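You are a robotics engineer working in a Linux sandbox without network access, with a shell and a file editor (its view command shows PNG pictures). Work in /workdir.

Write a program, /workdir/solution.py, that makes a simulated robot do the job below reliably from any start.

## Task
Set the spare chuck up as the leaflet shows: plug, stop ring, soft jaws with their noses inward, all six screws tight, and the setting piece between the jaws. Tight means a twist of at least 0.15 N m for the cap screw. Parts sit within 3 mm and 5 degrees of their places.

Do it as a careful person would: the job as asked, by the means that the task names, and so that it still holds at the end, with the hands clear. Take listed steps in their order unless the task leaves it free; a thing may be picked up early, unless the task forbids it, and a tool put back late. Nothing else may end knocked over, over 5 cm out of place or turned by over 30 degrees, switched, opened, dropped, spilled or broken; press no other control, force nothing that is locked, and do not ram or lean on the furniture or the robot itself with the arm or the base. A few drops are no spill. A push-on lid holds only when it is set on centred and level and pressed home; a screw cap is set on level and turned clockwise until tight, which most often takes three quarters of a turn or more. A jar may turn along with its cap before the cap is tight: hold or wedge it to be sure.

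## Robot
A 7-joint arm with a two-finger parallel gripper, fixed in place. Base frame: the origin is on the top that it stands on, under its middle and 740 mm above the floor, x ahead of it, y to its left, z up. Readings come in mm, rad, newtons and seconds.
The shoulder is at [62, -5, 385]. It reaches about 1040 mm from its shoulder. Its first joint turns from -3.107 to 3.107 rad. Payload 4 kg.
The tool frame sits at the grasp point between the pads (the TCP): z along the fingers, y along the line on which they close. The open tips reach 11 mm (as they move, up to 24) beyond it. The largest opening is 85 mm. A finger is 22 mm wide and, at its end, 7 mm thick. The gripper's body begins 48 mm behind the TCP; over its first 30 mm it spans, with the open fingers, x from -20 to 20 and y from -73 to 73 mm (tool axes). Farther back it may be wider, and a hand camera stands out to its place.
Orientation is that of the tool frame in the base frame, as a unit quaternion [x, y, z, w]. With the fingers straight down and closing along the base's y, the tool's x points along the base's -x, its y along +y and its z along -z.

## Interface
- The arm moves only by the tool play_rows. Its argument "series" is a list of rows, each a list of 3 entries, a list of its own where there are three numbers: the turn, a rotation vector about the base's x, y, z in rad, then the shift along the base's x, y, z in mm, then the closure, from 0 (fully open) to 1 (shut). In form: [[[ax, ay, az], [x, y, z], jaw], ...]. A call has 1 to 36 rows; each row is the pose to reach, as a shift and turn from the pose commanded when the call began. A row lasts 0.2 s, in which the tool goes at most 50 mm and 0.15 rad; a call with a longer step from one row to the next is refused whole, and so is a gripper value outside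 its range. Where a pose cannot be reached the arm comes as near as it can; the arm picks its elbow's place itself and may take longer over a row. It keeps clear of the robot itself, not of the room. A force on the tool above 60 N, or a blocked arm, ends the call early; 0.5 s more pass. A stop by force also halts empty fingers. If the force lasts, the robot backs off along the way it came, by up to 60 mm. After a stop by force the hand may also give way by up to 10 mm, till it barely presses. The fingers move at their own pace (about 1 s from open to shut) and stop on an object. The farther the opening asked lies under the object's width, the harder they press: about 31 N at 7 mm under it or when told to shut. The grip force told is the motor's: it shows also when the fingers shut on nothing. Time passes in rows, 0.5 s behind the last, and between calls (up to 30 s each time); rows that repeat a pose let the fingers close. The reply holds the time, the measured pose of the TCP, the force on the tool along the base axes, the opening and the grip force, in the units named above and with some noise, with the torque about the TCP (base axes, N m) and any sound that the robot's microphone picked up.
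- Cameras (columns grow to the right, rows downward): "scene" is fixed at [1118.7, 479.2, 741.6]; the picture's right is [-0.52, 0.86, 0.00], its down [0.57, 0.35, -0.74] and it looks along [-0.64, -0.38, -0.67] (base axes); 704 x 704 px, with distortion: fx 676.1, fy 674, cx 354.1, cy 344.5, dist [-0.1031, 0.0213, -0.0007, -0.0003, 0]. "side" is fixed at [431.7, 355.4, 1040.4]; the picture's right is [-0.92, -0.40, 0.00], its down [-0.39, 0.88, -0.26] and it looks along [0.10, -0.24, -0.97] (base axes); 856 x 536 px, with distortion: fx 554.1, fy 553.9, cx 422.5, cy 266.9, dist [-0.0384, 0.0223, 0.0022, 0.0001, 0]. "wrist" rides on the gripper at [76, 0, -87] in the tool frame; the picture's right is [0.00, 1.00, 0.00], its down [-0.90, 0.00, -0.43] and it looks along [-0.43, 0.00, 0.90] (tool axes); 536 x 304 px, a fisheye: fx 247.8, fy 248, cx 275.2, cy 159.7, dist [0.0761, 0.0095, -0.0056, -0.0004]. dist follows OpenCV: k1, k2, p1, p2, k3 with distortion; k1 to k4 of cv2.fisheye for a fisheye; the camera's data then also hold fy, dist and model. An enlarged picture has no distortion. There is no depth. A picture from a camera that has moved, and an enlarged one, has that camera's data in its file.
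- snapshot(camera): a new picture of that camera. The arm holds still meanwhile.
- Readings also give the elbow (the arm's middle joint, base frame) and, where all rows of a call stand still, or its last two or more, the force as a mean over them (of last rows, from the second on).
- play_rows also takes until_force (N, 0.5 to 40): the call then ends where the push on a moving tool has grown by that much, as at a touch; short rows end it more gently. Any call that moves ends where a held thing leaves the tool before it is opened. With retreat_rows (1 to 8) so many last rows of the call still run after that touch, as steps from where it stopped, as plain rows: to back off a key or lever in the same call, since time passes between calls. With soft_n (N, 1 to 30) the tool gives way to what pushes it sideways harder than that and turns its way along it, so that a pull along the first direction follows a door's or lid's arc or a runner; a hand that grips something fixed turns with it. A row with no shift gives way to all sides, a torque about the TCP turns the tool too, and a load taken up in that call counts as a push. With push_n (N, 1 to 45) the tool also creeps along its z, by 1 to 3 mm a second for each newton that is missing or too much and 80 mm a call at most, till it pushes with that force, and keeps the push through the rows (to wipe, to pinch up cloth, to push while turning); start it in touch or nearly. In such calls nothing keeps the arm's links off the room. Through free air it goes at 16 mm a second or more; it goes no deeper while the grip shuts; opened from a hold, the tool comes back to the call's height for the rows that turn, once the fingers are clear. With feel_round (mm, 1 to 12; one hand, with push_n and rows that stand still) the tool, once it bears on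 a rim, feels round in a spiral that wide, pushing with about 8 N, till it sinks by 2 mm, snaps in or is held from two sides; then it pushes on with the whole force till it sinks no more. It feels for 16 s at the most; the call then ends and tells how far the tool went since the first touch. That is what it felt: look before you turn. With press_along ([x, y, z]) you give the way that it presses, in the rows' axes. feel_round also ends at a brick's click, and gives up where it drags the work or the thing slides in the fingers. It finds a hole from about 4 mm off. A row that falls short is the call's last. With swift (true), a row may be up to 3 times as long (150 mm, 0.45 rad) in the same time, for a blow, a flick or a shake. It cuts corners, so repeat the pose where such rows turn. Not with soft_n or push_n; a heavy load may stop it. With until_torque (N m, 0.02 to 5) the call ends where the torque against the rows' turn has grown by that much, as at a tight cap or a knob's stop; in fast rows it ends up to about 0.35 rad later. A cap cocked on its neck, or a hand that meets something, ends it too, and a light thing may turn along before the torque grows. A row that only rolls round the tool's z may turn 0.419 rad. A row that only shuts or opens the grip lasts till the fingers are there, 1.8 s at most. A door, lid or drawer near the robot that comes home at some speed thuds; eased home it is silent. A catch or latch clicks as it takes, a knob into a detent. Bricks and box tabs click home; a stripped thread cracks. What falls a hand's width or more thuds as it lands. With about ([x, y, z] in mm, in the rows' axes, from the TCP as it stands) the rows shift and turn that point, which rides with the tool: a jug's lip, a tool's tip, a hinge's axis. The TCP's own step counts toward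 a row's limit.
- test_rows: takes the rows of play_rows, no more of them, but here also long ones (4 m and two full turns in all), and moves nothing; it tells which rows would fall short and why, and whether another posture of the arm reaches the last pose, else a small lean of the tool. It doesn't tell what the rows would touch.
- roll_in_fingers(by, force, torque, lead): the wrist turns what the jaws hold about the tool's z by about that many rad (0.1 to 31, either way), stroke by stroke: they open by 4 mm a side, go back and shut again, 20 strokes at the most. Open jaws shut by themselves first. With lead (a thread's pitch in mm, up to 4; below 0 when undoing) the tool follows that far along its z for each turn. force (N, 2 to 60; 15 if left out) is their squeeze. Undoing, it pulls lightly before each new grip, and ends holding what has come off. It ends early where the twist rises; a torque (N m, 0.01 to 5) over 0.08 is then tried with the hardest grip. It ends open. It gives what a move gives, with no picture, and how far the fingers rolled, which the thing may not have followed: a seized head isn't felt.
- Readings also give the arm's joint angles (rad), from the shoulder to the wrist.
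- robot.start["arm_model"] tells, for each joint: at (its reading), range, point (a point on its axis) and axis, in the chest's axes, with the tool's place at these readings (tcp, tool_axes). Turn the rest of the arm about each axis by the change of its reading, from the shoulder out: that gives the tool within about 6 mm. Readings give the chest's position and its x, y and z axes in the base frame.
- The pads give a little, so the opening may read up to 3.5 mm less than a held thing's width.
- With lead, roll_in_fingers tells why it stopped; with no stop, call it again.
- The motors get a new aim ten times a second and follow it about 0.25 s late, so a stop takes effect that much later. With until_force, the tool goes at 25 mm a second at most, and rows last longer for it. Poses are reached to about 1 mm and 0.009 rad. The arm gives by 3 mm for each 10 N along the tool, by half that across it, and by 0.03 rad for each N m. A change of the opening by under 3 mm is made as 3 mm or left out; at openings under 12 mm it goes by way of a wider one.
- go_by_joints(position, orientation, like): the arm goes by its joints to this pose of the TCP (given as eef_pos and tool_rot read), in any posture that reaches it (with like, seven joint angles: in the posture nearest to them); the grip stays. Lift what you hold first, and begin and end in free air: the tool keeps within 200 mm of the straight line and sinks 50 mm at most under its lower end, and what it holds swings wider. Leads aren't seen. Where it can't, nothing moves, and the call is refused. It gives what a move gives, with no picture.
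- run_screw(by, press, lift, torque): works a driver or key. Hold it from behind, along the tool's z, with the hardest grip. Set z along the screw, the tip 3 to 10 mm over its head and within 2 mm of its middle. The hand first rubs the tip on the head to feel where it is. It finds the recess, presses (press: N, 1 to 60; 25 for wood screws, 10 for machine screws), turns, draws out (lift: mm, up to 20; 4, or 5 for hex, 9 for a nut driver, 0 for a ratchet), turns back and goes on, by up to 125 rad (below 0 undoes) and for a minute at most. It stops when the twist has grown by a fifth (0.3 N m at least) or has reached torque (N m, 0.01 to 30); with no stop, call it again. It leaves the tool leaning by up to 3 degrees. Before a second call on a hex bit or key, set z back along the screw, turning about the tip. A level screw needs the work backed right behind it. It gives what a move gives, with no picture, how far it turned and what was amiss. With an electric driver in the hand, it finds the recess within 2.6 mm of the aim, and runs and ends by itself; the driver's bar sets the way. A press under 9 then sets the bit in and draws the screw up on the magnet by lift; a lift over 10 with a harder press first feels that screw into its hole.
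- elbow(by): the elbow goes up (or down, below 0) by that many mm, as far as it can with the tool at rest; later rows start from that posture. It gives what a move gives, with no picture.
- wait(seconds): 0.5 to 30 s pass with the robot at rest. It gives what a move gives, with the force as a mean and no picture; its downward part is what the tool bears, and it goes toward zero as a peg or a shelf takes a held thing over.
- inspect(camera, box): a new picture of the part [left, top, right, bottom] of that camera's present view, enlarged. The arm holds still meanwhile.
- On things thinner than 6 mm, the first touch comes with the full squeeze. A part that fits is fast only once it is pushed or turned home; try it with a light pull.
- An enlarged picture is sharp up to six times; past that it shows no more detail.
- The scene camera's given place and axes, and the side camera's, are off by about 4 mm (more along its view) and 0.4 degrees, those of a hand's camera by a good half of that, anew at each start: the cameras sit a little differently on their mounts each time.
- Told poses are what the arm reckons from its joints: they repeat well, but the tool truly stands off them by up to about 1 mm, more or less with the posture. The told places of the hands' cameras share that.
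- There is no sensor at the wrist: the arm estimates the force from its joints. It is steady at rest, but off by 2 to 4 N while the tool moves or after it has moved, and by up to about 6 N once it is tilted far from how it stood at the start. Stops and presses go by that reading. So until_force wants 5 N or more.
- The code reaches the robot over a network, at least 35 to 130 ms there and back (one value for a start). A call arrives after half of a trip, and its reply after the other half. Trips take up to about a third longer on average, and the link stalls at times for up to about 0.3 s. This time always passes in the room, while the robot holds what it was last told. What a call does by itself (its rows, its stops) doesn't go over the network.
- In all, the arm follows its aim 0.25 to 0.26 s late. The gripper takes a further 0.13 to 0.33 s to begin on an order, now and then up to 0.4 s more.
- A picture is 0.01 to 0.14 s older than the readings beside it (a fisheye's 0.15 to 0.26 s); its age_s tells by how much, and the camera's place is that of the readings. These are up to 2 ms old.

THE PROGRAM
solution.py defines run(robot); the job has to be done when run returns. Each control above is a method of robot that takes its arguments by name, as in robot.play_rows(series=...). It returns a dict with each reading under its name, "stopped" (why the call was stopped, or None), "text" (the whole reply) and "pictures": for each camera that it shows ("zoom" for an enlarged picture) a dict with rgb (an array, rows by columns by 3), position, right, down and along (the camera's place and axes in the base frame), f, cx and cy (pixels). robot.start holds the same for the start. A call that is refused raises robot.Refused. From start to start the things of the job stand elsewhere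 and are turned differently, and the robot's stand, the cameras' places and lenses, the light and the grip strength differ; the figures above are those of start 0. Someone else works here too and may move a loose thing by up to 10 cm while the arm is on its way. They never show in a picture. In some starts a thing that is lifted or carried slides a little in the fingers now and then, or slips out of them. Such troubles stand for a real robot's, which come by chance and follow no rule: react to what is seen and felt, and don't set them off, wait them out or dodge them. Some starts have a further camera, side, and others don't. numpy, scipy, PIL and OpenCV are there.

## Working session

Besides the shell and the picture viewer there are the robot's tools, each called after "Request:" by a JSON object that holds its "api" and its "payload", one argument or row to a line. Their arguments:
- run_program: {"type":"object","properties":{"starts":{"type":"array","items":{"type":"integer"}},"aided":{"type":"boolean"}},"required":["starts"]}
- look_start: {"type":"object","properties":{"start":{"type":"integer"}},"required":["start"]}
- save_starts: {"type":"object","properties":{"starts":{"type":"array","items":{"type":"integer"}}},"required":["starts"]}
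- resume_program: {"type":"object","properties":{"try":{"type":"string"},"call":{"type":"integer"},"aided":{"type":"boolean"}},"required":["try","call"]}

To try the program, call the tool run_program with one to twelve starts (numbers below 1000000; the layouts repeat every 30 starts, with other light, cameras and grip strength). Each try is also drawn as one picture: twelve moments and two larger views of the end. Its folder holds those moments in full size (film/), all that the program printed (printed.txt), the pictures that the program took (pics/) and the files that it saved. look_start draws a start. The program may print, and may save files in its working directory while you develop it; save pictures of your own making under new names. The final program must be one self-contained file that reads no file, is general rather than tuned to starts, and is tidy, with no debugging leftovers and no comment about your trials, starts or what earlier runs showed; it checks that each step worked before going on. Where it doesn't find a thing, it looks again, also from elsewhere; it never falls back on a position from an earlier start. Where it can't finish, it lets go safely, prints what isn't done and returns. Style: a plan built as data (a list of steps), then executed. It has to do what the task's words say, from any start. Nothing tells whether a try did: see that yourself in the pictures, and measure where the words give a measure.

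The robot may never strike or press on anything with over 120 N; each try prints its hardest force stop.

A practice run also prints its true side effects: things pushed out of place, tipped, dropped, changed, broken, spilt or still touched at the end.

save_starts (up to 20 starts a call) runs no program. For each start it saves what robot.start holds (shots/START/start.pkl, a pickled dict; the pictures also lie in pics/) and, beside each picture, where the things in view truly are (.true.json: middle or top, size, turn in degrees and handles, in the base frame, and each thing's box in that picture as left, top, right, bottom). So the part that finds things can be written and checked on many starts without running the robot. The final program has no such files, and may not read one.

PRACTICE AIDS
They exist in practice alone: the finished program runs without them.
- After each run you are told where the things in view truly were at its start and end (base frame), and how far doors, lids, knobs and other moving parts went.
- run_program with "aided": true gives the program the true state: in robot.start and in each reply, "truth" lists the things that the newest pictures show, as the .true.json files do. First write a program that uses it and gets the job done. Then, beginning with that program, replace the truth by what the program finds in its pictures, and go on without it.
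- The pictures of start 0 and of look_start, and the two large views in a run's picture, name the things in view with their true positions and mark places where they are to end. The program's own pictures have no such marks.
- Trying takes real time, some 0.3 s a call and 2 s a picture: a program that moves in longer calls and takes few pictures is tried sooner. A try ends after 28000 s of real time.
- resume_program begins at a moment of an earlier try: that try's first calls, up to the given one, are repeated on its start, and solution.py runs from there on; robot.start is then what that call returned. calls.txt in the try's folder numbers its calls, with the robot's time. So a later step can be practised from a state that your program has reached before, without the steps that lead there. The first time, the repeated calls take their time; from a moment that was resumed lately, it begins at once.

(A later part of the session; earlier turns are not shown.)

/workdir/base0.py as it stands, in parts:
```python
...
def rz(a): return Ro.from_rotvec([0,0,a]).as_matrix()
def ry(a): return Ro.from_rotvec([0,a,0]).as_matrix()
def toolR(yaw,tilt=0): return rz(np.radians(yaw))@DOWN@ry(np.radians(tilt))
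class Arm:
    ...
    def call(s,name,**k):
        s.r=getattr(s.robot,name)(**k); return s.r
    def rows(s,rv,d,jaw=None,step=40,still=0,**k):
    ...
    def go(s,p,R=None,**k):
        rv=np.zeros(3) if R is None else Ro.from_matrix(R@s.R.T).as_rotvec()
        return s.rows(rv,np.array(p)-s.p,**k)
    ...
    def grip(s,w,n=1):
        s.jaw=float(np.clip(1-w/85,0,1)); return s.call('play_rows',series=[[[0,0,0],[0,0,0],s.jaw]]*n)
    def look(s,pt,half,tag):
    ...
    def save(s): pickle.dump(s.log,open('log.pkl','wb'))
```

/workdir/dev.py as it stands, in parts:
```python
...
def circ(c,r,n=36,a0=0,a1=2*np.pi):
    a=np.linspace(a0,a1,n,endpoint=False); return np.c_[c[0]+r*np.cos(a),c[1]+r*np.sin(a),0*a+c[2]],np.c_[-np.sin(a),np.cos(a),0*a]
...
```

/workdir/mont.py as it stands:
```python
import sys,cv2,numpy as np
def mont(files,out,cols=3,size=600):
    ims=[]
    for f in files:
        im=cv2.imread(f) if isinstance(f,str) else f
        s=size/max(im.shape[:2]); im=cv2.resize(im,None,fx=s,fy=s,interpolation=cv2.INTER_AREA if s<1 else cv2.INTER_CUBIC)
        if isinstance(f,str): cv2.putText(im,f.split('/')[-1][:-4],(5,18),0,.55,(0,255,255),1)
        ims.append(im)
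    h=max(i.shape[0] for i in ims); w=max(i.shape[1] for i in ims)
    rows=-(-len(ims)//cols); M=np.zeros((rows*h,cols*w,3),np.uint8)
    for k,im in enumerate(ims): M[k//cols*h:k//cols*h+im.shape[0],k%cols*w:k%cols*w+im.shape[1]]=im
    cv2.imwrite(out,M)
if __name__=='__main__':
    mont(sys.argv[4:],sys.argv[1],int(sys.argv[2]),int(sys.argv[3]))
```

View /workdir/tmp/a.png

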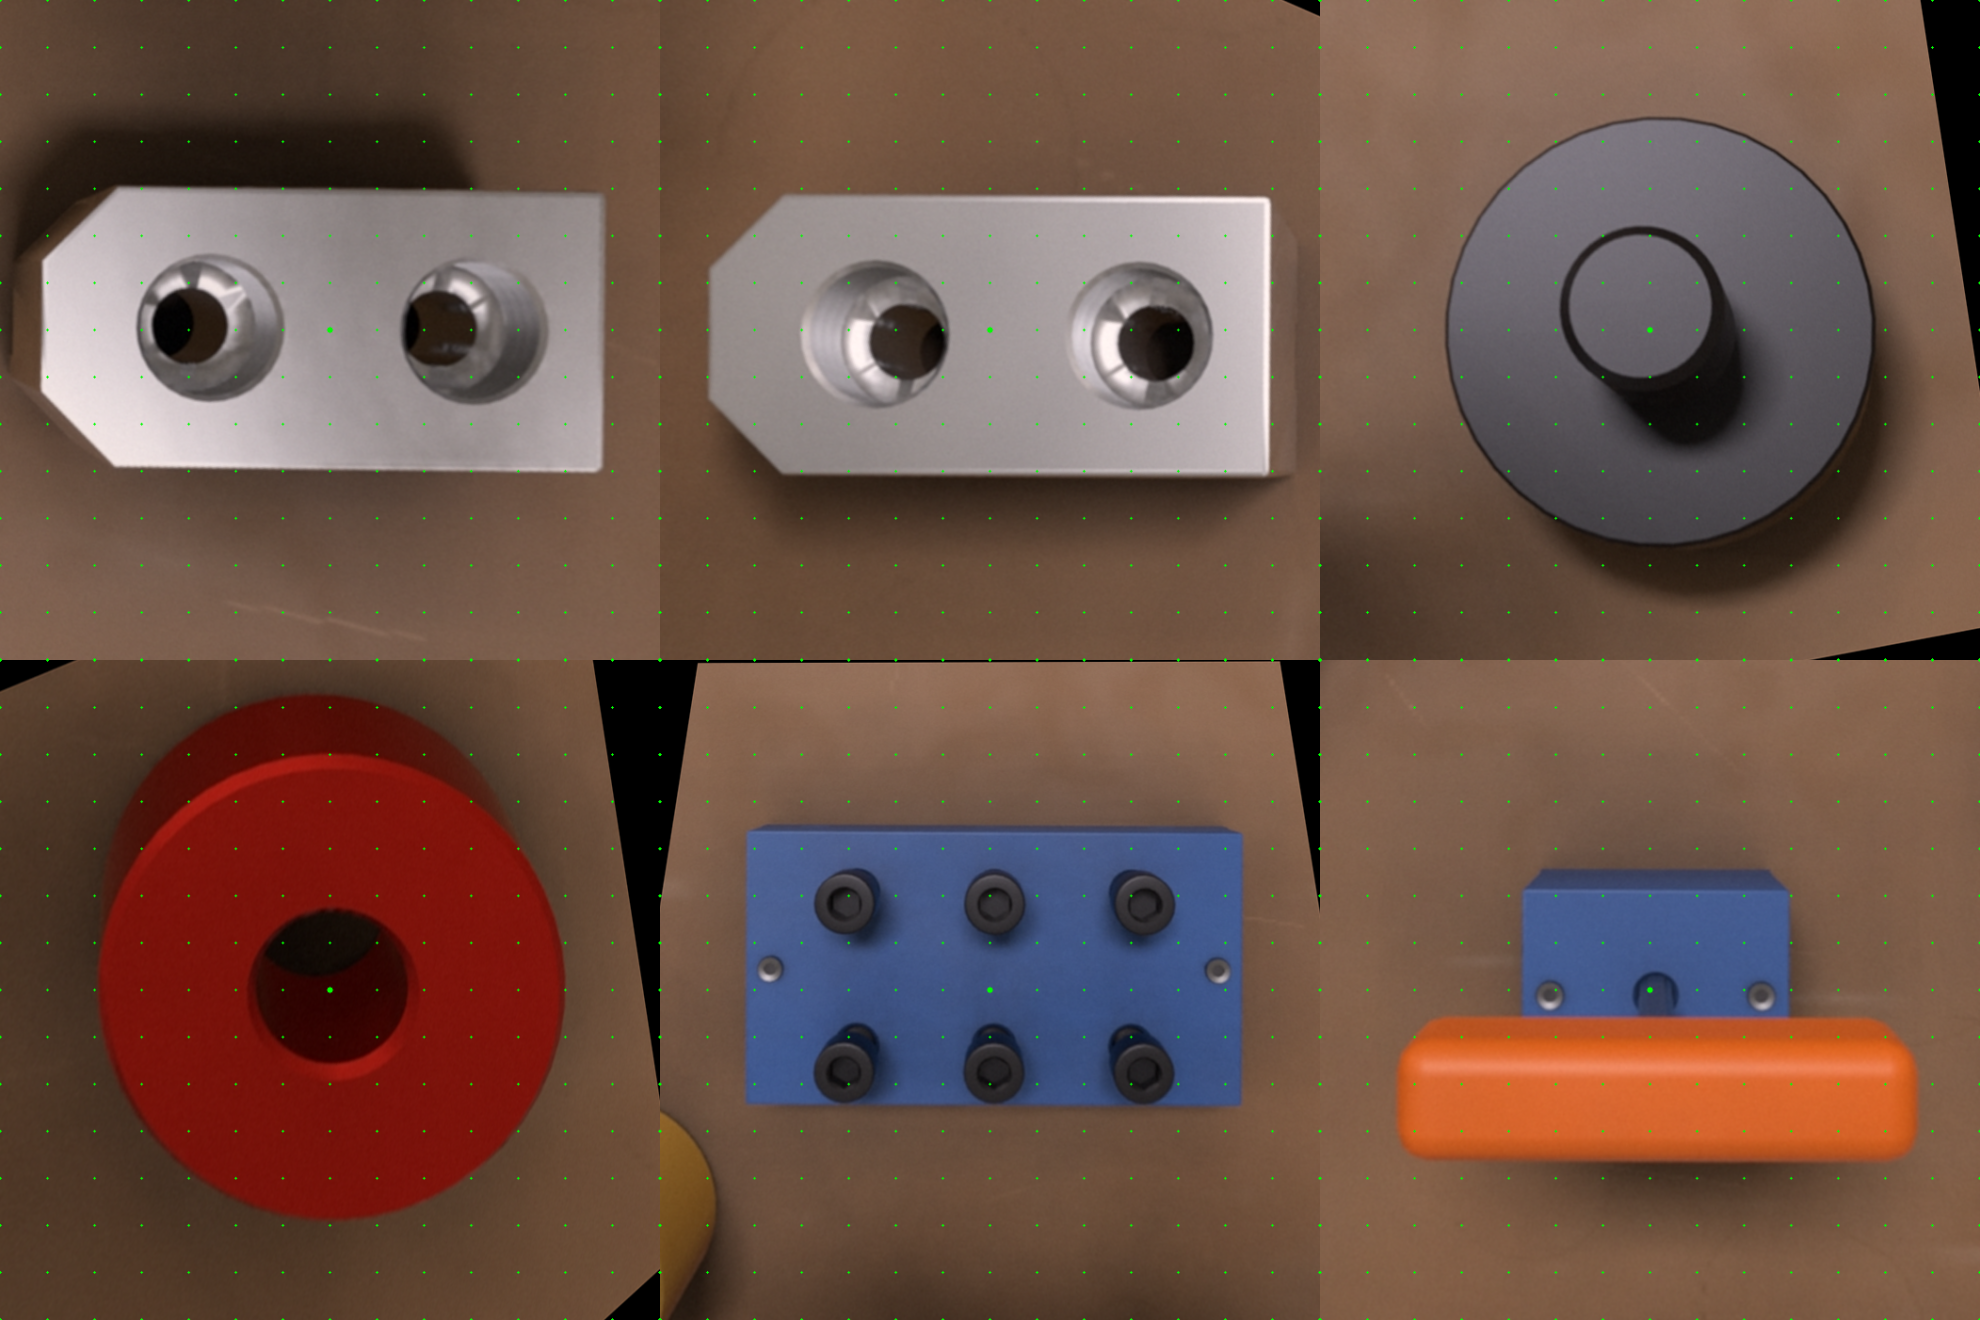

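```bash
cd /workdir
cat base0.py > solution.py; cat >> solution.py <<'E'
def ik(p,R):
    W=p-309.5*R[:,2]-[60,0,385]; az=np.arctan2(W[1],W[0]); d=np.linalg.norm(W); a,b=421,314.3
    q4=np.pi-np.arccos(np.clip((a*a+b*b-d*d)/(2*a*b),-1,1)); q2=np.arccos(W[2]/d)-np.arccos(np.clip((a*a+d*d-b*b)/(2*a*d),-1,1))
    M=(rz(az)@ry(q2+q4)).T@R@np.diag([-1,-1,1.])
    e=Ro.from_matrix(M).as_euler('ZYZ')
    if abs(e[0])>np.pi/2: e=np.array([e[0]+np.pi,-e[1],e[2]+np.pi])
    e=(e+np.pi)%(2*np.pi)-np.pi
    return [az,q2,0,q4,-e[0],e[1],-e[2]]
def run(robot):
    a=Arm(robot)
    def show(t): print(t,a.r['time_s'],a.p,a.r['tool_rot'],a.r['joint angles'],a.r['force'],a.r['grip_width'],a.r['stopped'])
    def J(p,yaw,tilt=0):
        R=toolR(yaw,tilt);p=np.array(p,float);q=ik(p,R); print('want',p,np.round(q,2))
        try: a.call('go_by_joints',position=p.tolist(),orientation=Ro.from_matrix(R).as_quat().tolist(),like=[float(x) for x in q]); show('J')
        except robot.Refused as e: print('refused',e)
    J([520,0,220],-90); print(a.r['text'])
    for k in range(3):
        a.call('wait',seconds=.5); show('w')
    print(a.r['text'])
    for d in ([.2,0,0],[.2,0,0],[.5,0,0],[-.5,0,0],[0,.3,0],[0,.3,0],[0,-1,0],[0,0,-20],[0,0,20],[0,0,-20],[0,0,.3]):
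        p=a.p; a.rows([0,0,0],d,still=1); print(d,(a.p-p).round(2),a.r['tool_rot'])
    a.rows([0,0,-1.6],[0,0,0]); show('spin')
    z=a.R[:,2]; a.call('play_rows',series=[[(z*.4*i).tolist(),[0,0,0],0] for i in range(1,5)]); show('roll')
    a.call('elbow',by=100); show('elbow')
    J([700,100,120],-60)
    def pics(tag):
        for cam in ('scene','side'):
            w=robot.start['pictures'][cam]; c=np.array([w['right'],w['down'],w['along']])@(a.p+[0,0,100]-w['position'])
            u=w['cx']+w['f']*c[0]/c[2]; v=w['cy']+w['f']*c[1]/c[2]; h=w['f']*170/c[2]
            r=robot.inspect(camera=cam,box=[max(0,int(u-h)),max(0,int(v-h)),int(u+h),int(v+h)])
            a.log.append(dict(tag=tag+cam,pic=r['pictures']['zoom'],read={k:v for k,v in a.r.items() if k!='pictures'}))
    J([700,150,60],-52); a.call('wait',seconds=.5); pics('hand')
    a.grip(20); show('g20'); pics('hand')
    J([700,150,90],-142); a.go([700,150,60],still=2); pics('hand')
    for w in (0,10,14,17,30,40,50,60,70,85):
        a.grip(w); show('g%d'%w)
        if w in (0,17,50,85): pics('hand'); a.look(a.p,70,'fing')
    J([780,-60,100],-180,15)
    for w in (0,30,60):
        a.grip(w); a.go([780,-70,45],toolR(-180,15),still=2); show('pre'); a.rows([0,0,0],[0,0,-30],until_force=6); show('touch'); print(a.r['text']); a.call('wait',seconds=.5); show('w'); a.go([780,-70,45])
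    a.go([780,-60,150])
    J([860,-50,100],-183,25)
    J([230,50,200],-165,-25)
    J([520,0,200],-270)
    J([520,0,200],-30)
    r=robot.test_rows(series=[[[0,0,0],[400,0,-100],0]]); print(r)
    r=robot.test_rows(series=[[[0,0,0],[-400,0,-100],0]]); print(r)
    r=robot.test_rows(series=[[[0,0,0],[-40,0,-10],0]]); print(r)
    a.save()
E
```

```text
(no output)
```

Request:
{"api": "run_program", "payload": {
  "starts": [0]
}}

```text
start 0: the program ran to its end; ended at 108 s after 80 calls; force stops 0; side effects: none; picture: runs/005_start0/film.png
truly, at the start (base frame, mm): bore plug middle [823.0, 75.0, 15.0], turned 31.0 degrees; stop ring middle [865.0, -51.0, 8.0], turned -35.0 degrees; setting piece middle [207.0, 50.0, 20.0], turned -21.0 degrees; soft jaw middle [718.0, 111.0, 14.0], turned -165.0 degrees; soft jaw middle [754.0, 25.0, 14.0], turned 96.0 degrees; soft jaw middle [708.0, -164.0, 14.0], turned 11.0 degrees; cap screw middle [337.0, 133.0, 23.0], turned 0.0 degrees; cap screw middle [305.0, 133.0, 23.0], turned 0.0 degrees; cap screw middle [273.0, 133.0, 23.0], turned 0.0 degrees; cap screw middle [337.0, 97.0, 23.0], turned 0.0 degrees; cap screw middle [305.0, 97.0, 23.0], turned 0.0 degrees; cap screw middle [273.0, 97.0, 23.0], turned 0.0 degrees; t-handle hex key middle [320.0, -50.0, 64.0], turned 180.0 degrees
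truly, at the end (base frame, mm): bore plug middle [823.0, 75.0, 15.0], turned 31.0 degrees; stop ring middle [865.0, -51.0, 8.0], turned -35.0 degrees; setting piece middle [207.0, 50.0, 20.0], turned -21.0 degrees; soft jaw middle [718.0, 111.0, 14.0], turned -165.0 degrees; soft jaw middle [754.0, 25.0, 14.0], turned 96.0 degrees; soft jaw middle [708.0, -164.0, 14.0], turned 11.0 degrees; cap screw middle [337.0, 133.0, 23.0], turned 0.0 degrees; cap screw middle [305.0, 133.0, 23.0], turned 0.0 degrees; cap screw middle [273.0, 133.0, 23.0], turned 0.0 degrees; cap screw middle [337.0, 97.0, 23.0], turned 0.0 degrees; cap screw middle [305.0, 97.0, 23.0], turned 0.0 degrees; cap screw middle [273.0, 97.0, 23.0], turned 0.0 degrees; t-handle hex key middle [320.0, -50.0, 64.0], turned 180.0 degrees; leaflet middle [410.0, -316.0, 133.0], turned -176.0 degrees
 row 1: the force on the tool changed by as much as was asked; the commanded pose now lies on the row's line, as far along as the tool got
time_s: 80.2
eef_pos: [779.5, -70.0, 21.4]
tool_rot: [0.991, -0.001, 0.13, 0.0]
force: [-1.0, -0.3, 0.6]
moment: [0.29, -0.04, 0.15]
grip_width: 59.9
gripper_force: 0.2
joint angles: [-0.113, 1.248, -0.007, 1.004, -0.038, 0.63, 0.138]
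elbow: [455.9, -50.9, 517.9]
joints allow a turn about the tool's z of: [3.665, -3.491]
chest position: [-0.1, 0.2, 384.8]
chest axes: [[1.0, 0.0, 0.0], [0.0, 1.0, 0.0], [0.0, 0.0, 1.0]]
stopped in row 1: the force on the tool changed by as much as was asked; the commanded pose now lies on the row's line, as far along as the tool got
w 81.3 [779.5 -70.   21.4] [0.991, -0.001, 0.13, 0.0] [-0.113, 1.248, -0.007, 1.004, -0.038, 0.63, 0.138] [-1.0, -0.3, 0.3] 59.9 None
want [860. -50. 100.] [-0.06  1.22  0.    0.85 -0.01  0.64  0.02]
J 84.9 [859.7 -49.8  99.8] [0.977, -0.023, 0.214, 0.005] [-0.058, 1.218, 0.024, 0.843, -0.047, 0.649, 0.045] [-1.2, -0.5, -2.0] 59.9 None
want [230.  50. 200.] [ 0.28  0.44  0.    2.28 -0.01  0.86 -0.01]
J 89.3 [229.6  50.3 199.7] [0.968, 0.128, -0.214, 0.029] [0.258, 0.435, -0.019, 2.279, 0.002, 0.864, -0.019] [0.7, -0.4, 0.3] 59.9 None
want [520.   0. 200.] [ 0.    0.6   0.    1.76 -0.    0.78 -1.57]
J 94.6 [ 5.204e+02 -1.000e-01  2.003e+02] [-0.707, 0.707, 0.0, -0.001] [-0.014, 0.602, -0.017, 1.752, 0.017, 0.789, -1.585] [-0.8, -0.3, 0.2] 59.9 None
want [520.   0. 200.] [ 0.    0.6   0.    1.76 -0.    0.78  2.62]
J 107.4 [5.202e+02 4.000e-01 2.001e+02] [0.261, 0.965, 0.0, 0.001] [-0.026, 0.6, -0.035, 1.758, 0.028, 0.782, 2.588] [-0.9, -0.5, -0.2] 59.9 None
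{'stopped': None, 'text': 'would fall short: row 1 (row 1: joint 4 at its end (1 is at the shoulder); short by 128.0 mm and 0.0 rad; no clear posture reaches the last pose from here)', 'would fall short': 'row 1 (row 1: joint 4 at its end (1 is at the shoulder); short by 128.0 mm and 0.0 rad; no clear posture reaches the last pose from here)', 'pictures': {}}
{'stopped': None, 'text': 'would fall short: row 1 (row 1: joint 4 at its end (1 is at the shoulder); short by 178.0 mm and 0.0 rad; no clear posture reaches the last pose from here)', 'would fall short': 'row 1 (row 1: joint 4 at its end (1 is at the shoulder); short by 178.0 mm and 0.0 rad; no clear posture reaches the last pose from here)', 'pictures': {}}
{'stopped': None, 'text': 'every row is in reach', 'every row is in reach': '', 'pictures': {}}
```

```bash
cd /workdir; R=$(ls -d runs/* | tail -1); echo $R; head -c 6500 $R/printed.txt; python3 mont.py tmp/a.png 6 330 $R/pics/*zoom.png
```

```text
runs/005_start0
want [520.   0. 220.] [ 0.    0.57  0.    1.74 -0.    0.84  1.57]
J 3.4 [ 5.201e+02 -4.000e-01  2.202e+02] [0.706, 0.708, -0.001, -0.001] [-0.017, 0.569, -0.021, 1.733, 0.014, 0.841, 1.566] [0.2, 0.0, 0.5] 85.1 None
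time_s: 3.4
eef_pos: [520.1, -0.4, 220.2]
tool_rot: [0.706, 0.708, -0.001, -0.001]
force: [0.2, 0.0, 0.5]
moment: [0.02, -0.06, -0.03]
grip_width: 85.1
gripper_force: 0.1
joint angles: [-0.017, 0.569, -0.021, 1.733, 0.014, 0.841, 1.566]
elbow: [285.9, -9.0, 739.1]
chest position: [-0.1, 0.2, 384.8]
chest axes: [[1.0, 0.0, 0.0], [0.0, 1.0, 0.0], [0.0, 0.0, 1.0]]
w 4.5 [ 5.201e+02 -1.000e-01  2.199e+02] [0.705, 0.709, -0.001, -0.001] [-0.017, 0.569, -0.019, 1.731, 0.014, 0.843, 1.566] [0.3, 0.0, 0.5] 85.1 None
w 5.6 [ 5.201e+02 -1.000e-01  2.200e+02] [0.705, 0.709, -0.001, -0.001] [-0.017, 0.569, -0.019, 1.731, 0.014, 0.843, 1.566] [0.2, 0.0, 0.5] 85.1 None
w 6.7 [ 5.201e+02 -1.000e-01  2.200e+02] [0.705, 0.709, -0.001, -0.001] [-0.017, 0.569, -0.019, 1.731, 0.014, 0.843, 1.566] [0.2, 0.1, 0.5] 85.1 None
time_s: 6.7
eef_pos: [520.1, -0.1, 220.0]
tool_rot: [0.705, 0.709, -0.001, -0.001]
force: [0.2, 0.1, 0.5]
mean force: [0.19, 0.06, 0.47]
moment: [0.01, -0.06, -0.03]
grip_width: 85.1
gripper_force: 0.1
joint angles: [-0.017, 0.569, -0.019, 1.731, 0.014, 0.843, 1.566]
elbow: [286.9, -9.1, 738.9]
chest position: [-0.1, 0.2, 384.8]
chest axes: [[1.0, 0.0, 0.0], [0.0, 1.0, 0.0], [0.0, 0.0, 1.0]]
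[0.2, 0, 0] [0. 0. 0.] [0.705, 0.709, -0.001, -0.001]
[0.2, 0, 0] [0.  0.1 0. ] [0.705, 0.709, -0.001, -0.001]
[0.5, 0, 0] [ 0.9  0.4 -0.1] [0.705, 0.709, -0.001, -0.001]
[-0.5, 0, 0] [-0.8 -0.4 -0.2] [0.705, 0.709, -0.001, -0.001]
[0, 0.3, 0] [0.  0.1 0. ] [0.705, 0.709, -0.001, -0.001]
[0, 0.3, 0] [0.9 0.5 0.1] [0.705, 0.709, -0.001, -0.001]
[0, -1, 0] [-0.9 -0.8 -0.2] [0.705, 0.709, -0.001, -0.001]
[0, 0, -20] [ -0.2   0.1 -19.5] [0.705, 0.709, -0.001, -0.001]
[0, 0, 20] [ 0.6 -0.5 20. ] [0.705, 0.709, -0.001, -0.001]
[0, 0, -20] [ -0.5   0.6 -20.3] [0.705, 0.709, -0.001, -0.001]
[0, 0, 0.3] [ 0.1 -0.1  0.3] [0.705, 0.709, -0.001, -0.001]
spin 20.6 [ 5.204e+02 -2.000e-01  1.999e+02] [1.0, -0.017, 0.001, -0.002] [0.269, 0.621, 0.412, 1.768, -0.33, 0.82, 0.269] [-0.6, 0.1, -0.6] 85.1 None
roll 22.4 [5.207e+02 1.000e-01 2.001e+02] [-0.685, 0.729, 0.002, 0.001] [0.654, 0.845, 1.107, 1.778, -0.857, 1.091, -0.871] [-0.9, -0.6, 0.1] 85.1 None
elbow 24.6 [ 5.208e+02 -4.000e-01  2.007e+02] [-0.686, 0.727, 0.002, 0.001] [0.246, 0.618, 0.377, 1.761, -0.3, 0.82, -1.353] [-1.1, -0.3, 0.0] 85.1 None
want [700. 100. 120.] [ 0.15  1.09  0.    0.99 -0.    1.07  1.94]
J 34.9 [699.8  99.5 119.3] [0.5, 0.866, -0.002, -0.001] [0.154, 1.089, 0.003, 0.984, -0.002, 1.072, 1.943] [-0.9, -0.4, 0.3] 85.1 None
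want [700. 150.  60.] [ 0.23  1.2   0.    0.94 -0.    1.    2.  ]
J 35.9 [700.  150.9  59.3] [0.439, 0.898, 0.002, 0.0] [0.23, 1.197, 0.005, 0.941, -0.009, 1.0, 2.011] [0.6, -0.6, 0.6] 85.1 None
g20 39.0 [700.2 149.7  59.6] [0.439, 0.898, 0.001, 0.0] [0.23, 1.199, 0.007, 0.937, -0.009, 1.005, 2.011] [0.1, -0.7, 0.6] 20.4 None
want [700. 150.  90.] [ 0.23  1.15  0.    0.94 -0.    1.05  0.43]
J 44.6 [700.1 150.2  90.8] [0.946, 0.326, 0.0, -0.002] [0.23, 1.152, 0.012, 0.939, -0.017, 1.052, 0.445] [-0.6, -0.7, -0.3] 20.4 None
g0 47.4 [699.8 149.4  59.3] [0.946, 0.326, 0.0, -0.002] [0.23, 1.199, 0.01, 0.941, -0.016, 1.004, 0.447] [-0.6, -1.1, 0.1] 0.0 None
refused [123, 73, 424, 375] 375 is not a number from 0 to 304
g10 49.1 [699.8 149.4  59.2] [0.946, 0.326, 0.0, -0.002] [0.23, 1.199, 0.01, 0.941, -0.016, 1.002, 0.447] [-0.5, -1.1, 0.1] 10.0 None
g14 50.1 [699.8 149.4  59.2] [0.946, 0.326, 0.0, -0.002] [0.23, 1.199, 0.01, 0.941, -0.016, 1.002, 0.447] [-0.6, -1.1, 0.2] 14.1 None
g17 51.4 [699.8 149.4  59.2] [0.946, 0.326, 0.0, -0.002] [0.23, 1.199, 0.01, 0.941, -0.016, 1.002, 0.447] [-0.5, -1.0, 0.2] 16.6 None
refused [123, 73, 424, 375] 375 is not a number from 0 to 304
g30 53.0 [699.8 149.4  59.1] [0.946, 0.326, 0.0, -0.002] [0.23, 1.199, 0.01, 0.941, -0.016, 1.002, 0.447] [-0.6, -1.1, 0.2] 30.0 None
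g40 54.2 [699.8 149.4  59.1] [0.946, 0.326, 0.0, -0.002] [0.23, 1.199, 0.01, 0.941, -0.016, 1.002, 0.447] [-0.6, -1.1, 0.1] 40.0 None
g50 55.4 [699.8 149.4  59. ] [0.946, 0.326, 0.0, -0.002] [0.23, 1.199, 0.01, 0.941, -0.016, 1.002, 0.447] [-0.6, -1.1, 0.2] 50.0 None
refused [123, 73, 424, 375] 375 is not a number from 0 to 304
g60 57.0 [699.8 149.4  59.1] [0.946, 0.326, 0.0, -0.002] [0.23, 1.199, 0.01, 0.941, -0.016, 1.002, 0.447] [-0.6, -1.1, 0.2] 59.9 None
g70 58.2 [699.8 149.4  59.1] [0.946, 0.326, 0.0, -0.002] [0.23, 1.199, 0.01, 0.941, -0.016, 1.002, 0.447] [-0.6, -1.2, 0.1] 69.9 None
g85 59.6 [699.8 149.4  59.1] [0.946, 0.326, 0.0, -0.002] [0.23, 1.199, 0.01, 0.941, -0.016, 1.002, 0.447] [-0.6, -1.1, 0.2] 84.7 None
refused [123, 73, 424, 375] 375 is not a number from 0 to 304
want [780. -60. 100.] [-0.09  1.12  0.    1.03 -0.04  0.74  0.12]
J 61.8 [779.7 -60.3 100.3] [0.992, 0.002, 0.13, -0.001] [-0.098, 1.119, -0.003, 1.023, -0.037, 0.744, 0.126] [-1.3, -0.7, -1.6] 84.7 None
pre 65.1 [780.7 -69.4  44.7] [0.992, -0.001, 0.13, 0.0] [-0.112, 1.211, -0.005, 1.007, -0.038, 0.665, 0.136] [-0.6, -0.9, -0.8] 0.0 None
STOP stopped in row 1: the force on the tool changed by as much as was asked; the commanded pose now lies on the row's line, as far along as the tool got
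touch 67.0 [780.6 -69.5  26.1] [0.992, -0.001, 0.13, 0.0] [-0.112, 1.243, -0.005, 0.997, -0.038, 0.644, 0.136] [-1.3, -0.3, 0.4] 0.0 stopped in row 1: the force on the tool changed by as much as was asked; the commanded pose now lies on the row's line, as far along as the tool got
time_s: 67.0
eef_pos: [780.6, -69.5, 26.1]
tool_rot: [0.992, -0.001, 0.13, 0.0]
force: [-1.3, -0.3, 0.4]
moment: [0.23, -0.25, 0.03]
grip_width: 0.0
gripper_force: 24.0
joint angles: [-0.112, 1.243, -0.005, 0.997, -0.038, 0.644, 0.136]
elbow: [454.8, -49.9, 519.9]
joints allow a turn about the tool's z of: [3.665, -3.491]
chest position: [-0.1, 0.2, 384.8]
chest axes: [[1.0, 0.0, 0.0], [0.0, 1.0, 0.0], [0.0, 0.0, 1.0]]
stopped in row 1: the force on the tool changed by as much as was asked; the commanded pose now lies on the row's line, as far along as the tool got
w 68.0 [780.6 -69.5  26.1] [0.992, -0.001, 0.13, 0.0] [-0.112, 1.243, -0.005, 0.998, -0.038, 0.642, 0.136] [-1.1, -0.4, 0.1] 0.0 None
pre 71.8 [779.9 -70.7  44.6] [0.991, 0.003, 0.131, 0.0] [-0.117, 1.21, -0.01, 1.011, -0.037, 0.663, 0.147] [-0.8, -0.9, -0.7] 30.0 None
STOP stopped in row 1: the force on
```

View /workdir/tmp/a.png

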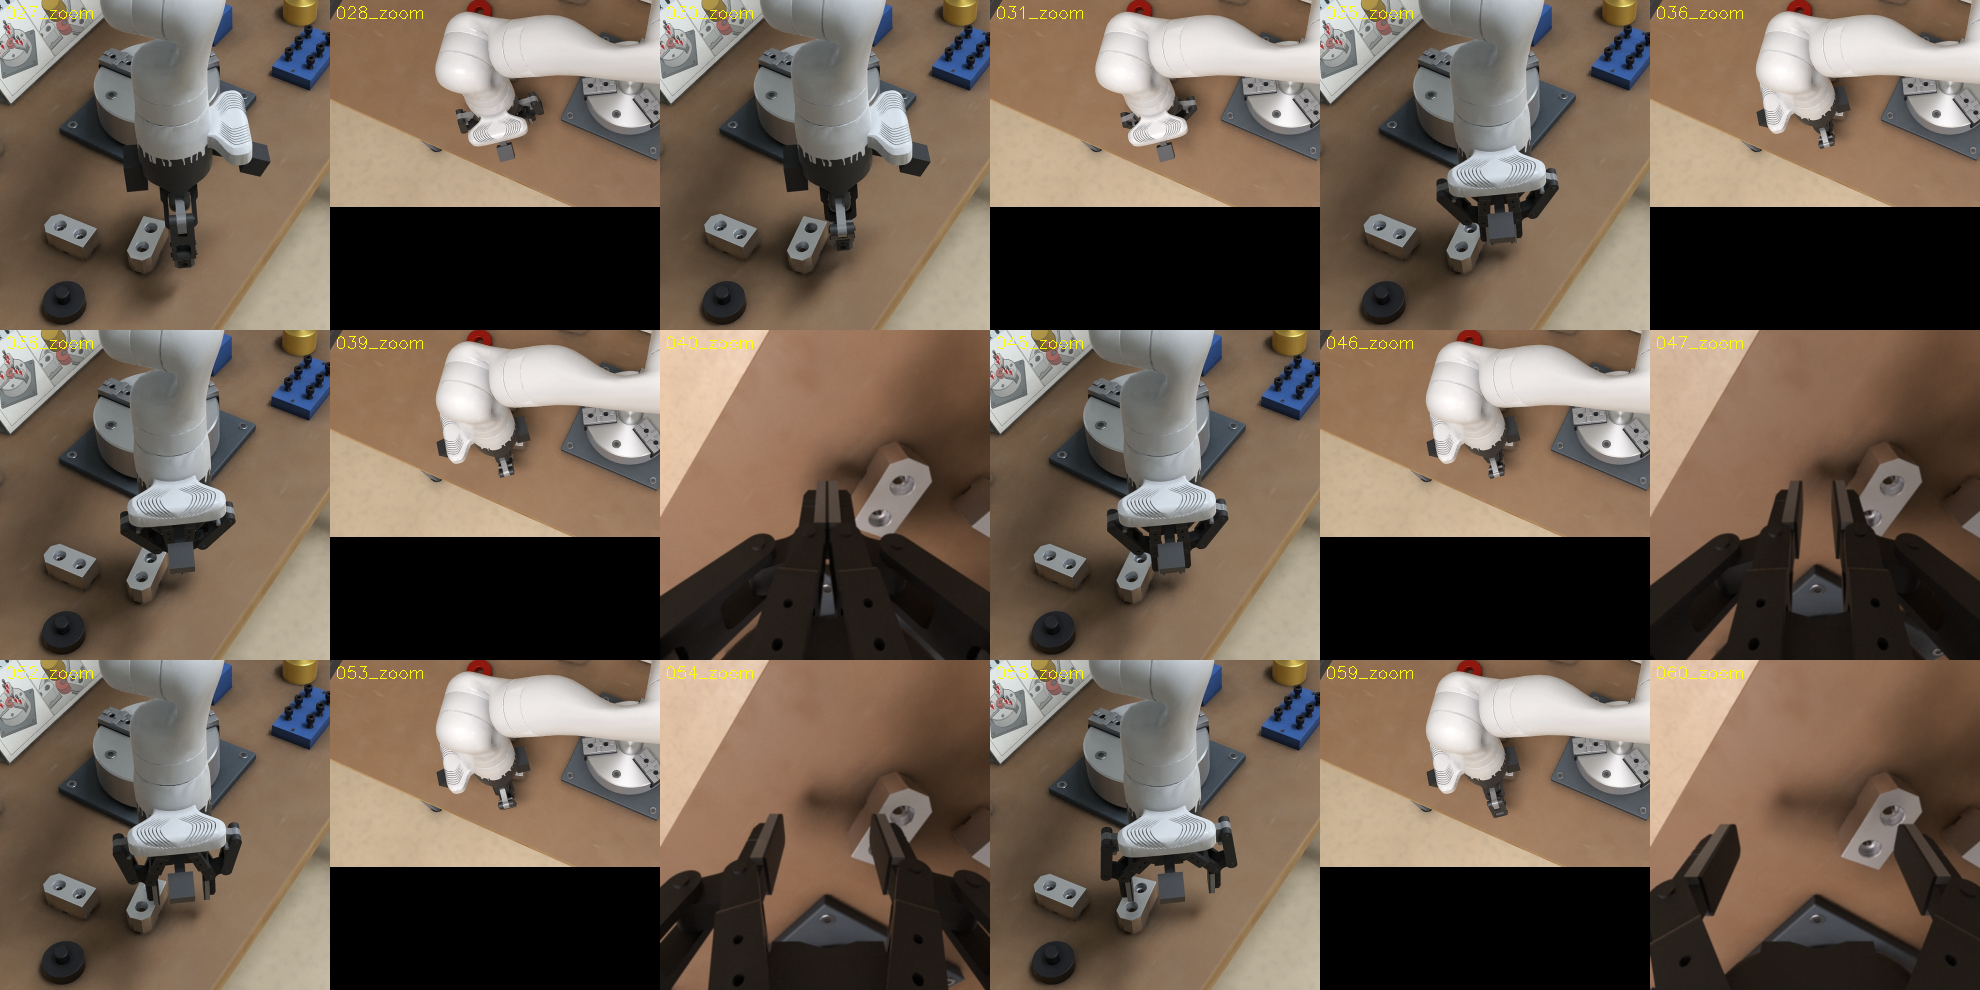

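```bash
cd /workdir; grep -A0 -E "^touch" runs/005_start0/printed.txt | cut -c1-80; cat >> dev.py <<'E'
def boxedges(lo,hi):
    import itertools
    c=np.array(list(itertools.product(*zip(lo,hi))),float)
    return [(c[i],c[j]) for i in range(8) for j in range(i) if (c[i]!=c[j]).sum()==1]
def projd(p,X):
    R,t=cam(p); c=(np.asarray(X,float)-t)@R; xy=c[...,:2]/c[...,2:]
    if 'dist' in p and p.get('model')=='radial':
        k1,k2,p1,p2,k3=p['dist']; r2=(xy**2).sum(-1,keepdims=True); xy=xy*(1+k1*r2+k2*r2**2)
    return xy*[p['f'],p.get('fy',p['f'])]+[p['cx'],p['cy']]
def wire(im,p,edges,R=np.eye(3),t=np.zeros(3),col=(0,255,0)):
    for a,b in edges:
        u=projd(p,np.array([a,b])@R.T+t); cv2.line(im,tuple(int(x) for x in u[0]),tuple(int(x) for x in u[1]),col,1,cv2.LINE_AA)
E
cat > m4.py <<'E'
from dev import *
from mont import mont
L=pickle.load(open('runs/005_start0/log.pkl','rb'))
S=[l for l in L if l['tag']=='handscene']; D=[l for l in L if l['tag']=='handside']
B=[([62,-14,-115],[100,14,-80]),([35,-47,-180],[78,47,-150]),([-66,-22,-140],[-38,22,-80]),([-40,-40,-200],[40,40,-95]),([-20,-73,-78],[20,73,-48])]
ims=[]
for l in (S[0],S[6],S[3],D[0]):
    p=l['pic'];im=p['rgb'][:,:,::-1].copy();R=Ro.from_quat(l['read']['tool_rot']).as_matrix();t=np.array(l['read']['eef_pos'])
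    im=(255*(im/255.)**.6).astype(np.uint8)
    for lo,hi in B: wire(im,p,boxedges(lo,hi),R,t)
    ims.append(im)
mont(ims[:3],'tmp/a.png',3,660)
ims=[]
for s,c in ((1,'scene'),(19,'scene'),(29,'scene'),(0,'side'),(3,'scene'),(14,'scene')):
    p=pickle.load(open(f'shots/{s}/start.pkl','rb'))['pictures'][c];im=(255*(p['rgb'][:,:,::-1]/255.)**.6).astype(np.uint8).copy()
    wire(im,p,boxedges([-70,-90,70],[130,215,100])); wire(im,p,[(a,b) for a,b in zip(circ([0,0,0],100)[0],np.roll(circ([0,0,0],100)[0],1,0))],col=(0,0,255))
    u=projd(p,[30,50,60]).astype(int); x=np.clip(u[0]-160,0,im.shape[1]-320);y=np.clip(u[1]-160,0,im.shape[0]-320); ims.append(im[y:y+320,x:x+320])
mont(ims,'tmp/b.png',3,560)
E
python3 m4.py
```

```text
touch 67.0 [780.6 -69.5  26.1] [0.992, -0.001, 0.13, 0.0] [-0.112, 1.243, -0.005
--
touch 73.6 [780.4 -70.2  25.7] [0.992, 0.003, 0.13, 0.0] [-0.117, 1.243, -0.01, 
--
touch 80.2 [779.5 -70.   21.4] [0.991, -0.001, 0.13, 0.0] [-0.113, 1.248, -0.007
```

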